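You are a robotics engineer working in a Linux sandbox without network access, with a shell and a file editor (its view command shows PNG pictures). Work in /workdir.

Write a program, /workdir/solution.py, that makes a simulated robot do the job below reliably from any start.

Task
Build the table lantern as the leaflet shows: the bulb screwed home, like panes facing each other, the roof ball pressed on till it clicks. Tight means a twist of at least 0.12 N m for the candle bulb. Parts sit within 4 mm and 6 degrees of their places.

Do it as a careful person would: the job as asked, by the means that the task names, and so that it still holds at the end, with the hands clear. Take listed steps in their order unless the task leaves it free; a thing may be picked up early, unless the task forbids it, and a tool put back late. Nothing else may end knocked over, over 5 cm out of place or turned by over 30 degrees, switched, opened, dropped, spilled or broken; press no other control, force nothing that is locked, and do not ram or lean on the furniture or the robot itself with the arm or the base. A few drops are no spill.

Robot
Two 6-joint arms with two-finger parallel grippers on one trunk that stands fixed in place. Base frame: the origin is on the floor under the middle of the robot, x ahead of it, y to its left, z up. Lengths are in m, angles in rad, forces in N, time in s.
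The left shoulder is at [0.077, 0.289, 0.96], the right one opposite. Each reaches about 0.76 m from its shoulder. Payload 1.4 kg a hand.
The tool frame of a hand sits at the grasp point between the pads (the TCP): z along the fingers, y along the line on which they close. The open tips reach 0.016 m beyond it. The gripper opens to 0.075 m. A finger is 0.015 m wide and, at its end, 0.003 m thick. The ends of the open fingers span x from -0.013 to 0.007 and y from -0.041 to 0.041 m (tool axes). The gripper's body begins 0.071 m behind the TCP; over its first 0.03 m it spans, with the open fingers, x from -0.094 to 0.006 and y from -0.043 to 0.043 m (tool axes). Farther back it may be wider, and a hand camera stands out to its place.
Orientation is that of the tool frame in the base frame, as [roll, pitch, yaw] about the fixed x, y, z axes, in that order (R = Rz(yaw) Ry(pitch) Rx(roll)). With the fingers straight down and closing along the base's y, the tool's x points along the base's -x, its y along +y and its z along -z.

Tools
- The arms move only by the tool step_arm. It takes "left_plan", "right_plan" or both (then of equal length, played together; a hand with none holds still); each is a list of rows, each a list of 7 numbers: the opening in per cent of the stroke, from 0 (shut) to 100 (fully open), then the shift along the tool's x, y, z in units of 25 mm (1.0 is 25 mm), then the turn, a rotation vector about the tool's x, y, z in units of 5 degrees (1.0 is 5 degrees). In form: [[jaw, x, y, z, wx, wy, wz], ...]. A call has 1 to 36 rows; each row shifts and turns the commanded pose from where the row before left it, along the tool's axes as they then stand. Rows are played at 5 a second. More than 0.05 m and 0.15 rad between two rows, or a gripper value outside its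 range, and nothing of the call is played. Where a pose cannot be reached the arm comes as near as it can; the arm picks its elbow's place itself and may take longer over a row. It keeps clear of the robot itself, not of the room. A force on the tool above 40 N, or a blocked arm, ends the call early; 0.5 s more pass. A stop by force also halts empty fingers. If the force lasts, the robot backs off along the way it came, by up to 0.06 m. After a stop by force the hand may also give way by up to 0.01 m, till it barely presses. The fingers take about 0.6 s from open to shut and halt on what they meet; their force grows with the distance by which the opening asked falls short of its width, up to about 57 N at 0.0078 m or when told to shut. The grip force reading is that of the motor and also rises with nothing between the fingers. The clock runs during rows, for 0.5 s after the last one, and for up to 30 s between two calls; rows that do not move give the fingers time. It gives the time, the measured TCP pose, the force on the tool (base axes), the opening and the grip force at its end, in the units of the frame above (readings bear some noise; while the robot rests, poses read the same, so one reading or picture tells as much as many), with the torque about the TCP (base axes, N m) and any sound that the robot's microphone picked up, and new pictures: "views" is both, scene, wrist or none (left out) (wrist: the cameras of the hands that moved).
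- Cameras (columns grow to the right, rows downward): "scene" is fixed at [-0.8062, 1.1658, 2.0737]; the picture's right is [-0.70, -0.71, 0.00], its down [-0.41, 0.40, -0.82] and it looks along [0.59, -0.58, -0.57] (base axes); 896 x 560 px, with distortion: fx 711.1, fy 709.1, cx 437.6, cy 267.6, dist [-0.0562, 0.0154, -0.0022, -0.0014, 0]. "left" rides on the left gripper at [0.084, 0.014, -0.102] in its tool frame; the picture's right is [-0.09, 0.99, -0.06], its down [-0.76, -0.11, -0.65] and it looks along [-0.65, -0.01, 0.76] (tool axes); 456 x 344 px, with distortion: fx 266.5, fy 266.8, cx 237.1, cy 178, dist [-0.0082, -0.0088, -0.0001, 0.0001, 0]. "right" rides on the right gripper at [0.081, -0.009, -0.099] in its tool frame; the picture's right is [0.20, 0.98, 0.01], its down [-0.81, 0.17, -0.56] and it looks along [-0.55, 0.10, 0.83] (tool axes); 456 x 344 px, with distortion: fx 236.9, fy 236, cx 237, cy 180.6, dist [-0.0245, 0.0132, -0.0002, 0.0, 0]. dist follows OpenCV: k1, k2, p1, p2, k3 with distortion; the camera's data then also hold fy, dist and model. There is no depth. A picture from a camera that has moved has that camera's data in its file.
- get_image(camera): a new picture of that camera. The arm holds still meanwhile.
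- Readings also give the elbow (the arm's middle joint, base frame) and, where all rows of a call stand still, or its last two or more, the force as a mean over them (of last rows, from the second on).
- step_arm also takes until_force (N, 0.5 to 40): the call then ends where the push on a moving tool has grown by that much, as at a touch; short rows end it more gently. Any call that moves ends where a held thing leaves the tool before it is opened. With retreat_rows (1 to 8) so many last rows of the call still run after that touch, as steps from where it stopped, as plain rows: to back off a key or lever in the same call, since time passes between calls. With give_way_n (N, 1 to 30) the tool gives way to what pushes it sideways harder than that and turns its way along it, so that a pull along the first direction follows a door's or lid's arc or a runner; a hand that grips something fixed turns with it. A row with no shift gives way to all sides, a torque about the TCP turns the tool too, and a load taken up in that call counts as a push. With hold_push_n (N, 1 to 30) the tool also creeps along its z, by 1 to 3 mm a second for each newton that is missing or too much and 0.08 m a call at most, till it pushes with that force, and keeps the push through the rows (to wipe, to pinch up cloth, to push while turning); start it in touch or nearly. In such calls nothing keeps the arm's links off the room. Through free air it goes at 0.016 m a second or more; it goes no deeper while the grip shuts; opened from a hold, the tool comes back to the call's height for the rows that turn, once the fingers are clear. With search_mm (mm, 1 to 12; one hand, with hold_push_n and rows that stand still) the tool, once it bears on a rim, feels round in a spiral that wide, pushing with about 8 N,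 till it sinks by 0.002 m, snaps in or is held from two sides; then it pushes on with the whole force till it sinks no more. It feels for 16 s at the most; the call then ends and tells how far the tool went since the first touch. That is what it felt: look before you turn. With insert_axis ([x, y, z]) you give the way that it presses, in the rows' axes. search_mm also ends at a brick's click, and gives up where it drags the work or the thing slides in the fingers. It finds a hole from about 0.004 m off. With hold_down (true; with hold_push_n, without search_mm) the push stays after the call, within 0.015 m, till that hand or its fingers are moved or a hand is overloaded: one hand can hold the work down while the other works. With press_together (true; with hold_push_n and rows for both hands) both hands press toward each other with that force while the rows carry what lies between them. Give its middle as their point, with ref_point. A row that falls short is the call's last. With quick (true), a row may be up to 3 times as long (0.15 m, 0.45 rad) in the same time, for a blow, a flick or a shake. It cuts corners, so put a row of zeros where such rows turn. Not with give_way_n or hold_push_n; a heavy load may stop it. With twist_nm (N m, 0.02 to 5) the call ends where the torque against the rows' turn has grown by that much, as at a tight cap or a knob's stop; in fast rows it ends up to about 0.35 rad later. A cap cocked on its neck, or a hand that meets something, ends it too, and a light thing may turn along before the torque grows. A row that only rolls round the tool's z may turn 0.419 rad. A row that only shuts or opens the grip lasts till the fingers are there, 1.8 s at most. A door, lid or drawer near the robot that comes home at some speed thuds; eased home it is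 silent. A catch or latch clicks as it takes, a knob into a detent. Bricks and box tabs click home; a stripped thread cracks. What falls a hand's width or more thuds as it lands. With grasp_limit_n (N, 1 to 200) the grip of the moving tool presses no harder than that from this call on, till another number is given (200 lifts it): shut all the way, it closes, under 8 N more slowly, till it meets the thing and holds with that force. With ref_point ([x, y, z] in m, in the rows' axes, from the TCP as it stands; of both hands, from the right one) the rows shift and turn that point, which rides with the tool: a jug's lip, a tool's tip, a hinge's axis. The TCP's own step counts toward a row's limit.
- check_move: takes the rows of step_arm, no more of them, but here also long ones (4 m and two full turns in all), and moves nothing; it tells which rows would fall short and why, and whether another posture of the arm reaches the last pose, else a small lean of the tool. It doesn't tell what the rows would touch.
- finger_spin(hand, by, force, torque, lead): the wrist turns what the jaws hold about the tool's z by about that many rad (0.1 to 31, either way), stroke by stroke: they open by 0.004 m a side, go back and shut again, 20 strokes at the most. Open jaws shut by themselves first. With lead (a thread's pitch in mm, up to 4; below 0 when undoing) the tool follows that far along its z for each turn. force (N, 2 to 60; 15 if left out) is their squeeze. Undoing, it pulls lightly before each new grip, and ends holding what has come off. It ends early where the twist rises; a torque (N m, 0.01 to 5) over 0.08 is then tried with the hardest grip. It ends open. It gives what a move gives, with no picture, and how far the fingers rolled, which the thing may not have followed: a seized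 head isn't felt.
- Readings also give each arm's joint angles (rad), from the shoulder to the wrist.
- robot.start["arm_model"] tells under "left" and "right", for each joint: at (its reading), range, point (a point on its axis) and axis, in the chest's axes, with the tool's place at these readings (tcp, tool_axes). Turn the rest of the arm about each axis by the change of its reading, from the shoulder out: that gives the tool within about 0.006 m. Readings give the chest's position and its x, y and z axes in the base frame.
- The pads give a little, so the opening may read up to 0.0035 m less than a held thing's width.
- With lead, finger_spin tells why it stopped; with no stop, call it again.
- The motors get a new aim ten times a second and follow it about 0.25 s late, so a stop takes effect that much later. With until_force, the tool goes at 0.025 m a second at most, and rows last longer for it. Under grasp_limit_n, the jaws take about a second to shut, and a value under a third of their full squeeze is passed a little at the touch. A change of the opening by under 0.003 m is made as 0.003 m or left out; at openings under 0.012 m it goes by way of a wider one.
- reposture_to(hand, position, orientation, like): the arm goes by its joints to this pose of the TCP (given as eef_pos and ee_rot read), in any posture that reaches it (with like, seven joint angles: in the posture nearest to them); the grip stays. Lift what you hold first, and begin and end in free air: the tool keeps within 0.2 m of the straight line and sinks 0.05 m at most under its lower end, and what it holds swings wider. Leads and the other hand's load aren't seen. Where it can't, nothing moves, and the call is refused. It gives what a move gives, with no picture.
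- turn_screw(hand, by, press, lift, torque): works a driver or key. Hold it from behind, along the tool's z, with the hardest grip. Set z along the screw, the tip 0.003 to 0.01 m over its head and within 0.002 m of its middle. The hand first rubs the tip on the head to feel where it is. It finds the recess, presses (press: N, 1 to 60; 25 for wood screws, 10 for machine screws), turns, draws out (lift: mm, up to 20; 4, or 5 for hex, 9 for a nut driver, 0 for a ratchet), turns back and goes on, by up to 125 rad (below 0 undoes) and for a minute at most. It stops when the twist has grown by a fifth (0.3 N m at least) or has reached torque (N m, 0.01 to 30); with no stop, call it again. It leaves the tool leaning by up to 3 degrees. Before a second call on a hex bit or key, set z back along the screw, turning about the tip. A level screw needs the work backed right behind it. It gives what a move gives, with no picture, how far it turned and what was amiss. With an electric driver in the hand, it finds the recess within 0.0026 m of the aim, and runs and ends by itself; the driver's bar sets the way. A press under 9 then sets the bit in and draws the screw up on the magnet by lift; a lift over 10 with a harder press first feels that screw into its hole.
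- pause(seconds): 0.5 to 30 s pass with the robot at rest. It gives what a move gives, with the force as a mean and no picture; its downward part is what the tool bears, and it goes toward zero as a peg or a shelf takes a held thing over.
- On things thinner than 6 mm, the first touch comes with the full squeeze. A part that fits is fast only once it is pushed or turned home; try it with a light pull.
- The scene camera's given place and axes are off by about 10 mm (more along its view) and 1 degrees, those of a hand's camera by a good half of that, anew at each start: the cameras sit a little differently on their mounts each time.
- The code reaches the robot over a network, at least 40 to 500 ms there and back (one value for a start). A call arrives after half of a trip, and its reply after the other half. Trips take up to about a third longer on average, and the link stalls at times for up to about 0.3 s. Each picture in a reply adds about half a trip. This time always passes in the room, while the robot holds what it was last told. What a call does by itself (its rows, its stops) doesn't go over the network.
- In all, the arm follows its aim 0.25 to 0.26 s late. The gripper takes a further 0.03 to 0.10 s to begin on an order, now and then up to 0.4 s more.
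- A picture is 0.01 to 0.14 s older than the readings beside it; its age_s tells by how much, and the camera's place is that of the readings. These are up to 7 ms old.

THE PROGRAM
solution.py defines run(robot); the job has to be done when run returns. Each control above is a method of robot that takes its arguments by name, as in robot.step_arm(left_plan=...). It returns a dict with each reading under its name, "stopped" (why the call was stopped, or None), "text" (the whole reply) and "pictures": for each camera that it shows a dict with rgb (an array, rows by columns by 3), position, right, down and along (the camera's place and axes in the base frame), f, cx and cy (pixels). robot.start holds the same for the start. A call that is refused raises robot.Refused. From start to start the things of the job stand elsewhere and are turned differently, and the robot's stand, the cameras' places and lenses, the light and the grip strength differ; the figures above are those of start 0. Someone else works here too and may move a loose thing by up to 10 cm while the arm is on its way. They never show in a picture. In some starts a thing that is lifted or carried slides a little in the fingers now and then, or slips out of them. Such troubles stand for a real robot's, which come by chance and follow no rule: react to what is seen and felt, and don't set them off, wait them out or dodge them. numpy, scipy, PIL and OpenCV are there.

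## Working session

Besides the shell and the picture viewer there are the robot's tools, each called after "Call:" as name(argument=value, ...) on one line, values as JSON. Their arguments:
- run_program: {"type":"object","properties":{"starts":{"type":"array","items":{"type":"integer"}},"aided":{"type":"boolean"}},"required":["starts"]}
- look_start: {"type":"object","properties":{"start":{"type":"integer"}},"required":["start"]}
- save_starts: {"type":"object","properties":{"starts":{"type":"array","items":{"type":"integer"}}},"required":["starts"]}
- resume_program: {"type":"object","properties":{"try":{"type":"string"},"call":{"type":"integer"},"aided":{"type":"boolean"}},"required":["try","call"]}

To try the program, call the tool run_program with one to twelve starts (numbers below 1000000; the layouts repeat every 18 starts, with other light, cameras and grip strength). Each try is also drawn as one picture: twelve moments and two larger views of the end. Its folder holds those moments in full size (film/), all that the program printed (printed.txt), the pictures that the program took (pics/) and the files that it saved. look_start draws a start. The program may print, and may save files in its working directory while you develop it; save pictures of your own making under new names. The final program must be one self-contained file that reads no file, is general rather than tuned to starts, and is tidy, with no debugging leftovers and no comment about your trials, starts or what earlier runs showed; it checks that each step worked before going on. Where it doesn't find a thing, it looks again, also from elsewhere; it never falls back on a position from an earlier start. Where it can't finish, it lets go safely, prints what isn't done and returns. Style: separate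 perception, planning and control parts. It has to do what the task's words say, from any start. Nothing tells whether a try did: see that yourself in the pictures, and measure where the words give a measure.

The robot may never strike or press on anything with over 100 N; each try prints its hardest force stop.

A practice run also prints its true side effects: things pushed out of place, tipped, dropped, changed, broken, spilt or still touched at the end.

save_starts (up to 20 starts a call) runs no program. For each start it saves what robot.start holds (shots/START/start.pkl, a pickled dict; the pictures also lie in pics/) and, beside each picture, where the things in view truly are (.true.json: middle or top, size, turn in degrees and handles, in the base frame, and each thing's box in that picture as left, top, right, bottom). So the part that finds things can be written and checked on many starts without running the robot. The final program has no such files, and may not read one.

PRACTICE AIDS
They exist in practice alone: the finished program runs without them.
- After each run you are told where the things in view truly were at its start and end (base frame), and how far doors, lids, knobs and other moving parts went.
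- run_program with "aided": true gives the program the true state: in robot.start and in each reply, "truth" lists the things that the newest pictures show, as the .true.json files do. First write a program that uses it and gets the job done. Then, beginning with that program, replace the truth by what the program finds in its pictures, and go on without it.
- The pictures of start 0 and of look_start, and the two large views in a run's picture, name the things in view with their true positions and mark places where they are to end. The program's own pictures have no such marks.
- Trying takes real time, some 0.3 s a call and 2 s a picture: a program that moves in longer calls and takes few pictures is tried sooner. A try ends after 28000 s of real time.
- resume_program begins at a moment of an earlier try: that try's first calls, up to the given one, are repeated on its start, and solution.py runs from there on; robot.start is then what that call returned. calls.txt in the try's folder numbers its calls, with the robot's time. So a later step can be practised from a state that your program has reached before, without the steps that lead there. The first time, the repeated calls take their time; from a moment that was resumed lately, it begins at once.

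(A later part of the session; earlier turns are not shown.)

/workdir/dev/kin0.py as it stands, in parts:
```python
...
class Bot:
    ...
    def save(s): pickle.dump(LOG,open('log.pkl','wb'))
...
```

```bash
cd /workdir; cat src/50*.py; cat > /tmp/sheet2.py <<'E'
import sys, glob, os, numpy as np, cv2
from PIL import Image, ImageDraw
run=sys.argv[1]; out=sys.argv[2]; starts=sys.argv[3:]
rows=[]
for s in starts:
    d=f'runs/{run}_start{s}'
    ps=sorted(glob.glob(d+'/pics/*.png'), key=lambda p:int(os.path.basename(p).split('_')[0]))
    ps=[p for p in ps if 'scene' not in p]
    n=len(ps)
    ps=ps[int(n*0.62):int(n*0.90)]
    idx=np.linspace(0,len(ps)-1,16).astype(int)
    row=Image.new('RGB',(8*228,2*172))
    for k,i in enumerate(idx):
        im=Image.open(ps[i]).convert('RGB').resize((228,172))
        ImageDraw.Draw(im).text((4,4),s+' '+os.path.basename(ps[i]),fill=(255,255,0))
        row.paste(im,((k%8)*228,(k//8)*172))
    rows.append(row)
S=Image.new('RGB',(8*228,344*len(rows)))
for k,r in enumerate(rows): S.paste(r,(0,344*k))
S.save(out)
E
python /tmp/sheet2.py 039 /tmp/a.png 1800 1802 1804
```

```text
# ==================================================================================================
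# The job
# ==================================================================================================

class Job:
    """The leaflet's steps. Each begins from the present state, so it can be taken up again."""

    ATTEMPTS = 10

    def __init__(self, robot):
        self.robot, self.world = robot, World(robot.start)
        self.drive = Drive(robot, self.world)
        self.lookout = Lookout(self.drive)
        self.handling = Handling(self.lookout)
        self.attempt = 0
        lay_out_kit(self.world)

    def steps(self):
        yield "finding the kit", self.lookout.survey
        yield "setting the plinth within reach", self.set_plinth
        yield "screwing the bulb home", self.fit_bulb
        for number in range(1, 5):
            yield "post %d" % number, self.fit_post
        for colour, number in itertools.product(("amber", "green"), (1, 2)):
            yield "%s pane %d" % (colour, number), functools.partial(self.fit_next, "pane", colour)
        yield "the top frame", functools.partial(self.fit_next, "frame")
        yield "the roof", functools.partial(self.fit_next, "roof")
        yield "pressing the roof ball on", self.fit_ball

    def run(self):
        steps = list(self.steps())
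        while steps and self.persist(*steps[0]):
            steps.pop(0)
        self.persist("clearing the hands", self.clear_hands)
        print("Not done: " + ", ".join(name for name, _ in steps) if steps else "The lantern is built.")

    def persist(self, name, step):
        """Tries a step till it works; a fit or a plan that has no solution counts as a setback, too."""
        for self.attempt in range(self.ATTEMPTS):
            try:
                step()
                return True
            except (Setback, self.robot.Refused, ValueError) as setback:
                print("%s: %s" % (name, setback))
        return False

    def held(self):
        return [body for body in self.world.bodies if body.in_kit and self.world.holder(body)]

    def take_stock(self):
        """Makes sure of what the hands hold, and finds what has gone missing."""
        world, frame = self.world, self.world.one("frame")
        for body in self.held():
            self.handling.feel_hold(body)
        for side in SIDES:
            if self.attempt % 3 == 2 and not world.held_by(side):
                self.drive.park(side)
        for body in sorted(world.bodies, key=lambda body: sum(link.depth > 0 for link in body.chain())):
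            if body.lost and world.table in body.chain():
                self.lookout.find(body)
            if body.kind == "post" and not body.seated:
                turn_to_grooves(world, body)
        if frame.parent is world.table and frame.local[2, 3] > PLINTH_TOP * world.scale / 2:
            world.hand_over(frame, world.one("plinth"))

    def put_away(self, body):
        self.bring(body, rests_for(self.world, body) + [body.origin._replace(cost=2)])

    def bring(self, body, goals, press=False):
        """Moves a part to one of the goal seats, putting it down on the way where it needs a new grasp."""
        for other in set(self.held()) - {body}:
            self.put_away(other)
        for _ in range(8):
            if body.kind == "ball" and body.parent is self.world.table:
                self.lookout.examine(body)
            plan = plan_transfer(self.world, body, goals, self.attempt / 2)
            if not self.world.holder(body):
                self.handling.pick(body, plan.side, plan.grasp)
                continue
            arrived = any(plan.seat is goal for goal in goals)
            self.handling.place(body, plan.seat, self.attempt)
            pressed = press and arrived and lean_of(self.drive.tool(plan.side)) > np.pi - STEEP
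            if pressed:
                self.drive.push(plan.side, self.handling.PRESS)
            if self.handling.release(body, plan.seat) and arrived:
                body.fast = pressed
                return plan.seat
            if arrived or body.lost:
                break
        raise Setback("the %s does not sit where it should" % body.kind)

    def set_plinth(self):
        """Sets the plinth where both arms can work on the whole lantern, clearing that place first."""
        world, plinth, frame = self.world, self.world.one("plinth"), self.world.one("frame")
        self.take_stock()
        if not plinth.seated or frame.parent is plinth and self.attempt % 3 == 2:
            site, in_the_way = plan_site(world, self.attempt / 3)
            for body in sorted(in_the_way, key=lambda body: not world.holder(body)):
                on_plinth = [Seat(plinth, pose, 0, 0) for pose in QUARTER_TURNS @ shift(z=PLINTH_TOP)]
                self.bring(body, spare_places(world, body, site) or on_plinth * (body is frame))
            self.bring(plinth, table_seats(world, plinth, [site], [0]))
            plinth.seated = True
        if frame.parent is not world.table:
            self.bring(frame, spare_places(world, frame))
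        ball = world.one("ball")
        if world.holder(ball) or not stays_in_reach(world, ball, [ball.local])[0]:
            seats = spare_places(world, ball)
            seats = list(itertools.compress(seats, stays_in_reach(world, ball, [seat.local for seat in seats])))
            if np.isfinite(cheapest(plan_transfers(world, ball, seats)).cost):
                self.bring(ball, seats)

    def fit_next(self, kind, colour=None):
        """Sets the next part of a kind in its seat."""
        self.take_stock()
        bodies = [body for body in self.world.all(kind) if body.colour == colour and not body.seated]
        bodies = [body for body in bodies if "rack" not in body.parent.kind] or bodies
        body, favourite = next_part(self.world, bodies) if len(bodies) > 1 else (bodies[0], None)
        goals = [seat._replace(cost=float(favourite is not None and not np.allclose(seat.local, favourite.local)))
                 for seat in final_seats(self.world, body)]
        if self.world.holder(body) and self.attempt % 3 == 2:
            self.put_away(body)
        seat = self.bring(body, goals, press=kind == "post")
        if kind not in ROUND_KINDS:
            self.world.put(body, seat.parent, seat.local, spread(0.6, 0.3, 0.3, 0.7))
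        body.seated = True

    def fit_bulb(self):
        bulb = self.world.one("bulb")
        self.take_stock()
        if not bulb.seated:
            self.fit_next("bulb")
        self.handling.screw_home(bulb, self.attempt)

    def fit_post(self):
        posts = self.world.all("post")
        self.take_stock()
        if all(post.seated == post.fast for post in posts):
            for post in posts:
                if not post.seated:
                    self.lookout.inspect(post)
            self.fit_next("post")
        for post in posts:
            if post.seated and not post.fast:
                self.handling.press_home(post, self.attempt)
                post.fast = post.local[2, 3] < POST_SEAT + 2 + self.attempt / 2
                if not post.fast:
                    raise Setback("the post still stands proud")

    def fit_ball(self):
        ball = self.world.one("ball")
        self.take_stock()
        if not ball.seated:
            self.drive.clicked = False
            self.fit_next("ball")
        if not self.drive.clicked:
            self.handling.press_home(ball, self.attempt)
        if not self.drive.clicked:
            raise Setback("the ball did not click")

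    def clear_hands(self):
        """Puts down whatever is still held and parks both arms."""
        for body in self.held():
            self.handling.feel_hold(body)
            if self.attempt < self.ATTEMPTS - 3:
                self.put_away(body)
            else:
                self.handling.abandon(body)
        for side in SIDES:
            self.drive.park(side)


def run(robot):
    Job(robot).run()
```

View /tmp/a.png

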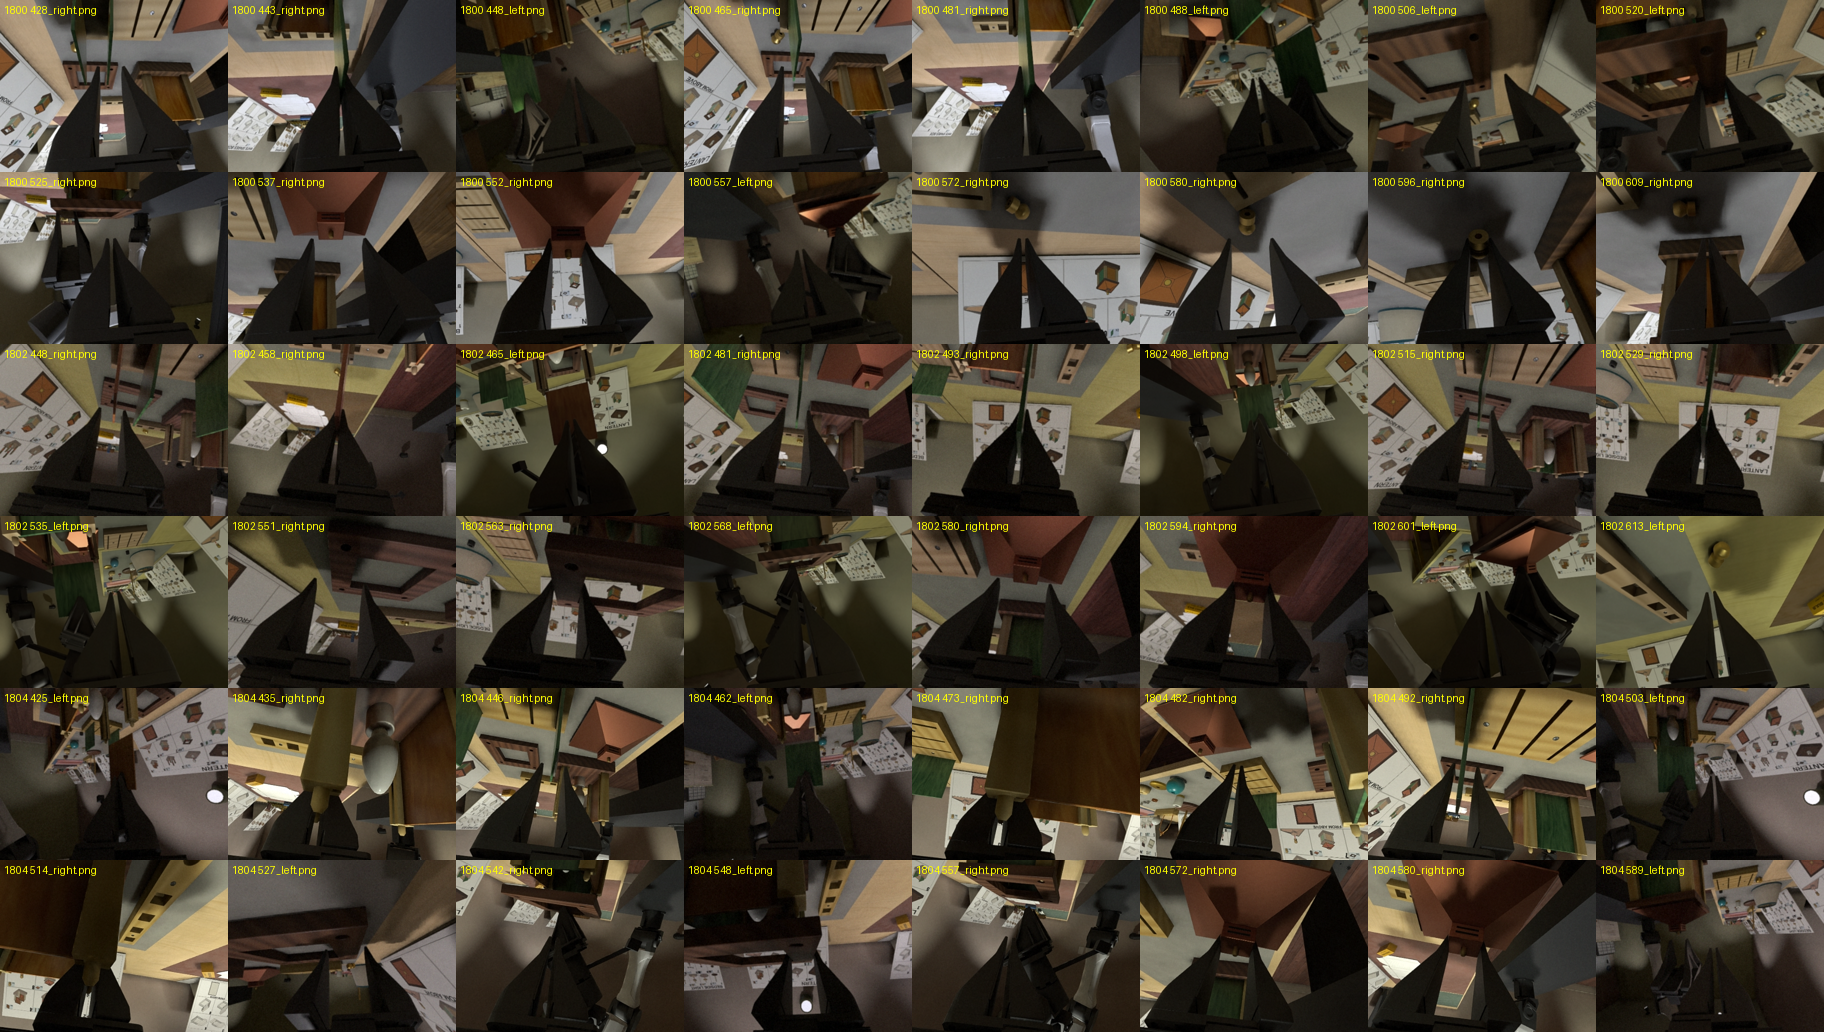

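```bash
cd /workdir; f=$(ls shots/*/pics/*scene*.true.json | head -1); echo $f; python - <<E
import json
d=json.load(open("$f"))
print(type(d))
t=d if isinstance(d,list) else d.get('things',d)
for x in t: print(x.get('name') if isinstance(x,dict) else x)
E
cat > /tmp/sheet3.py <<'E'
import sys, glob, os, numpy as np
from PIL import Image, ImageDraw
run=sys.argv[1]; out=sys.argv[2]; starts=sys.argv[3:]
W,H=448,280
S=Image.new('RGB',(4*W,H*len(starts)))
for r,s in enumerate(starts):
    fs=sorted(glob.glob(f'runs/{run}_start{s}/film/*.png'))[-4:]
    for k,f in enumerate(fs):
        im=Image.open(f).convert('RGB'); w,h=im.size
        im=im.crop((int(w*.18),int(h*.25),int(w*.78),int(h*.85))).resize((W,H),Image.LANCZOS)
        a=np.asarray(im).astype(float)/255; im=Image.fromarray((255*a**0.65).astype(np.uint8))
        ImageDraw.Draw(im).text((4,4),s+' '+os.path.basename(f),fill=(255,255,0))
        S.paste(im,(k*W,r*H))
S.save(out)
E
python /tmp/sheet3.py 039 /tmp/a.png 1800 1802 1804 1806
```

```text
shots/0/pics/000_scene.true.json
<class 'dict'>
lantern plinth
grooved post
grooved post
grooved post
grooved post
lantern pane
lantern pane
lantern pane
lantern pane
top frame
copper roof
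roof ball
brass foot cup
glazed ball
black neck sleeve
brass-footed lampholder
```

View /tmp/a.png

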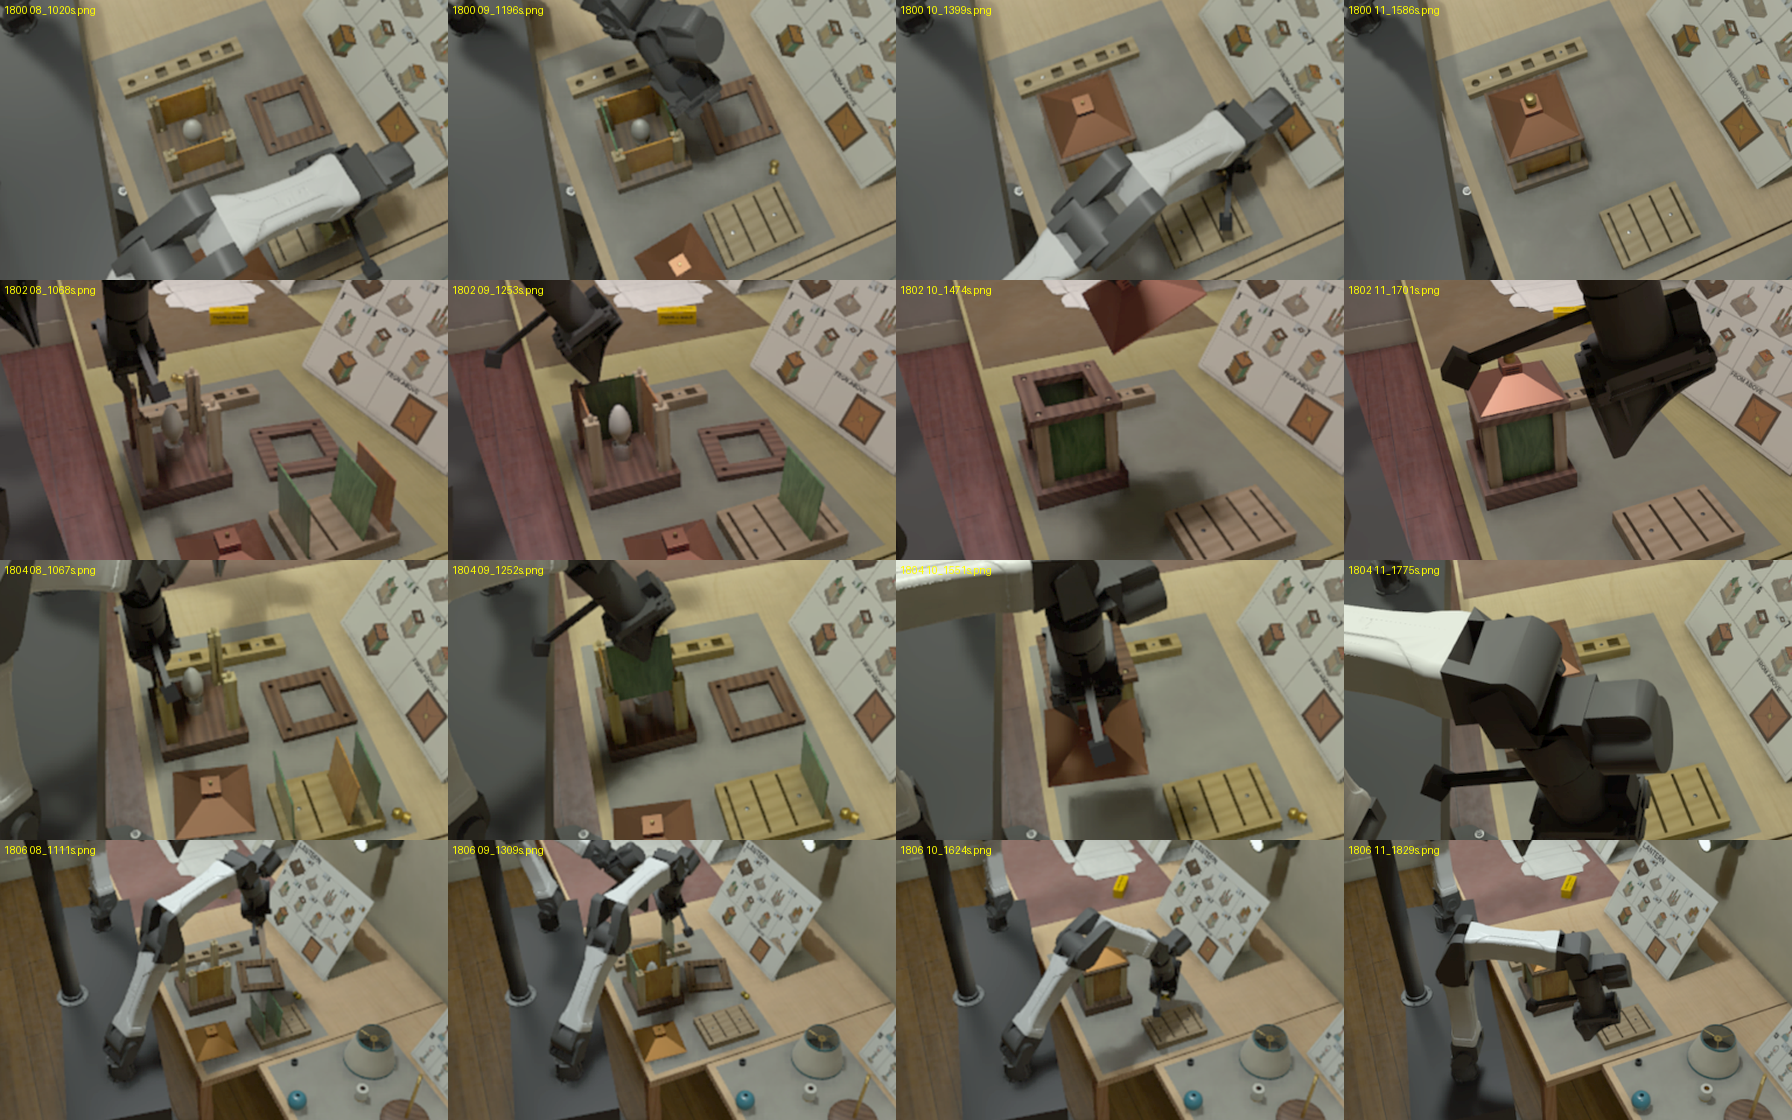

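```bash
cd /workdir; python /tmp/sheet3.py 039 /tmp/b.png 1808 1809 1810 1812; python /tmp/sheet3.py 039 /tmp/c.png 1814 1815 1816 1817
```

```text
(no output)
```

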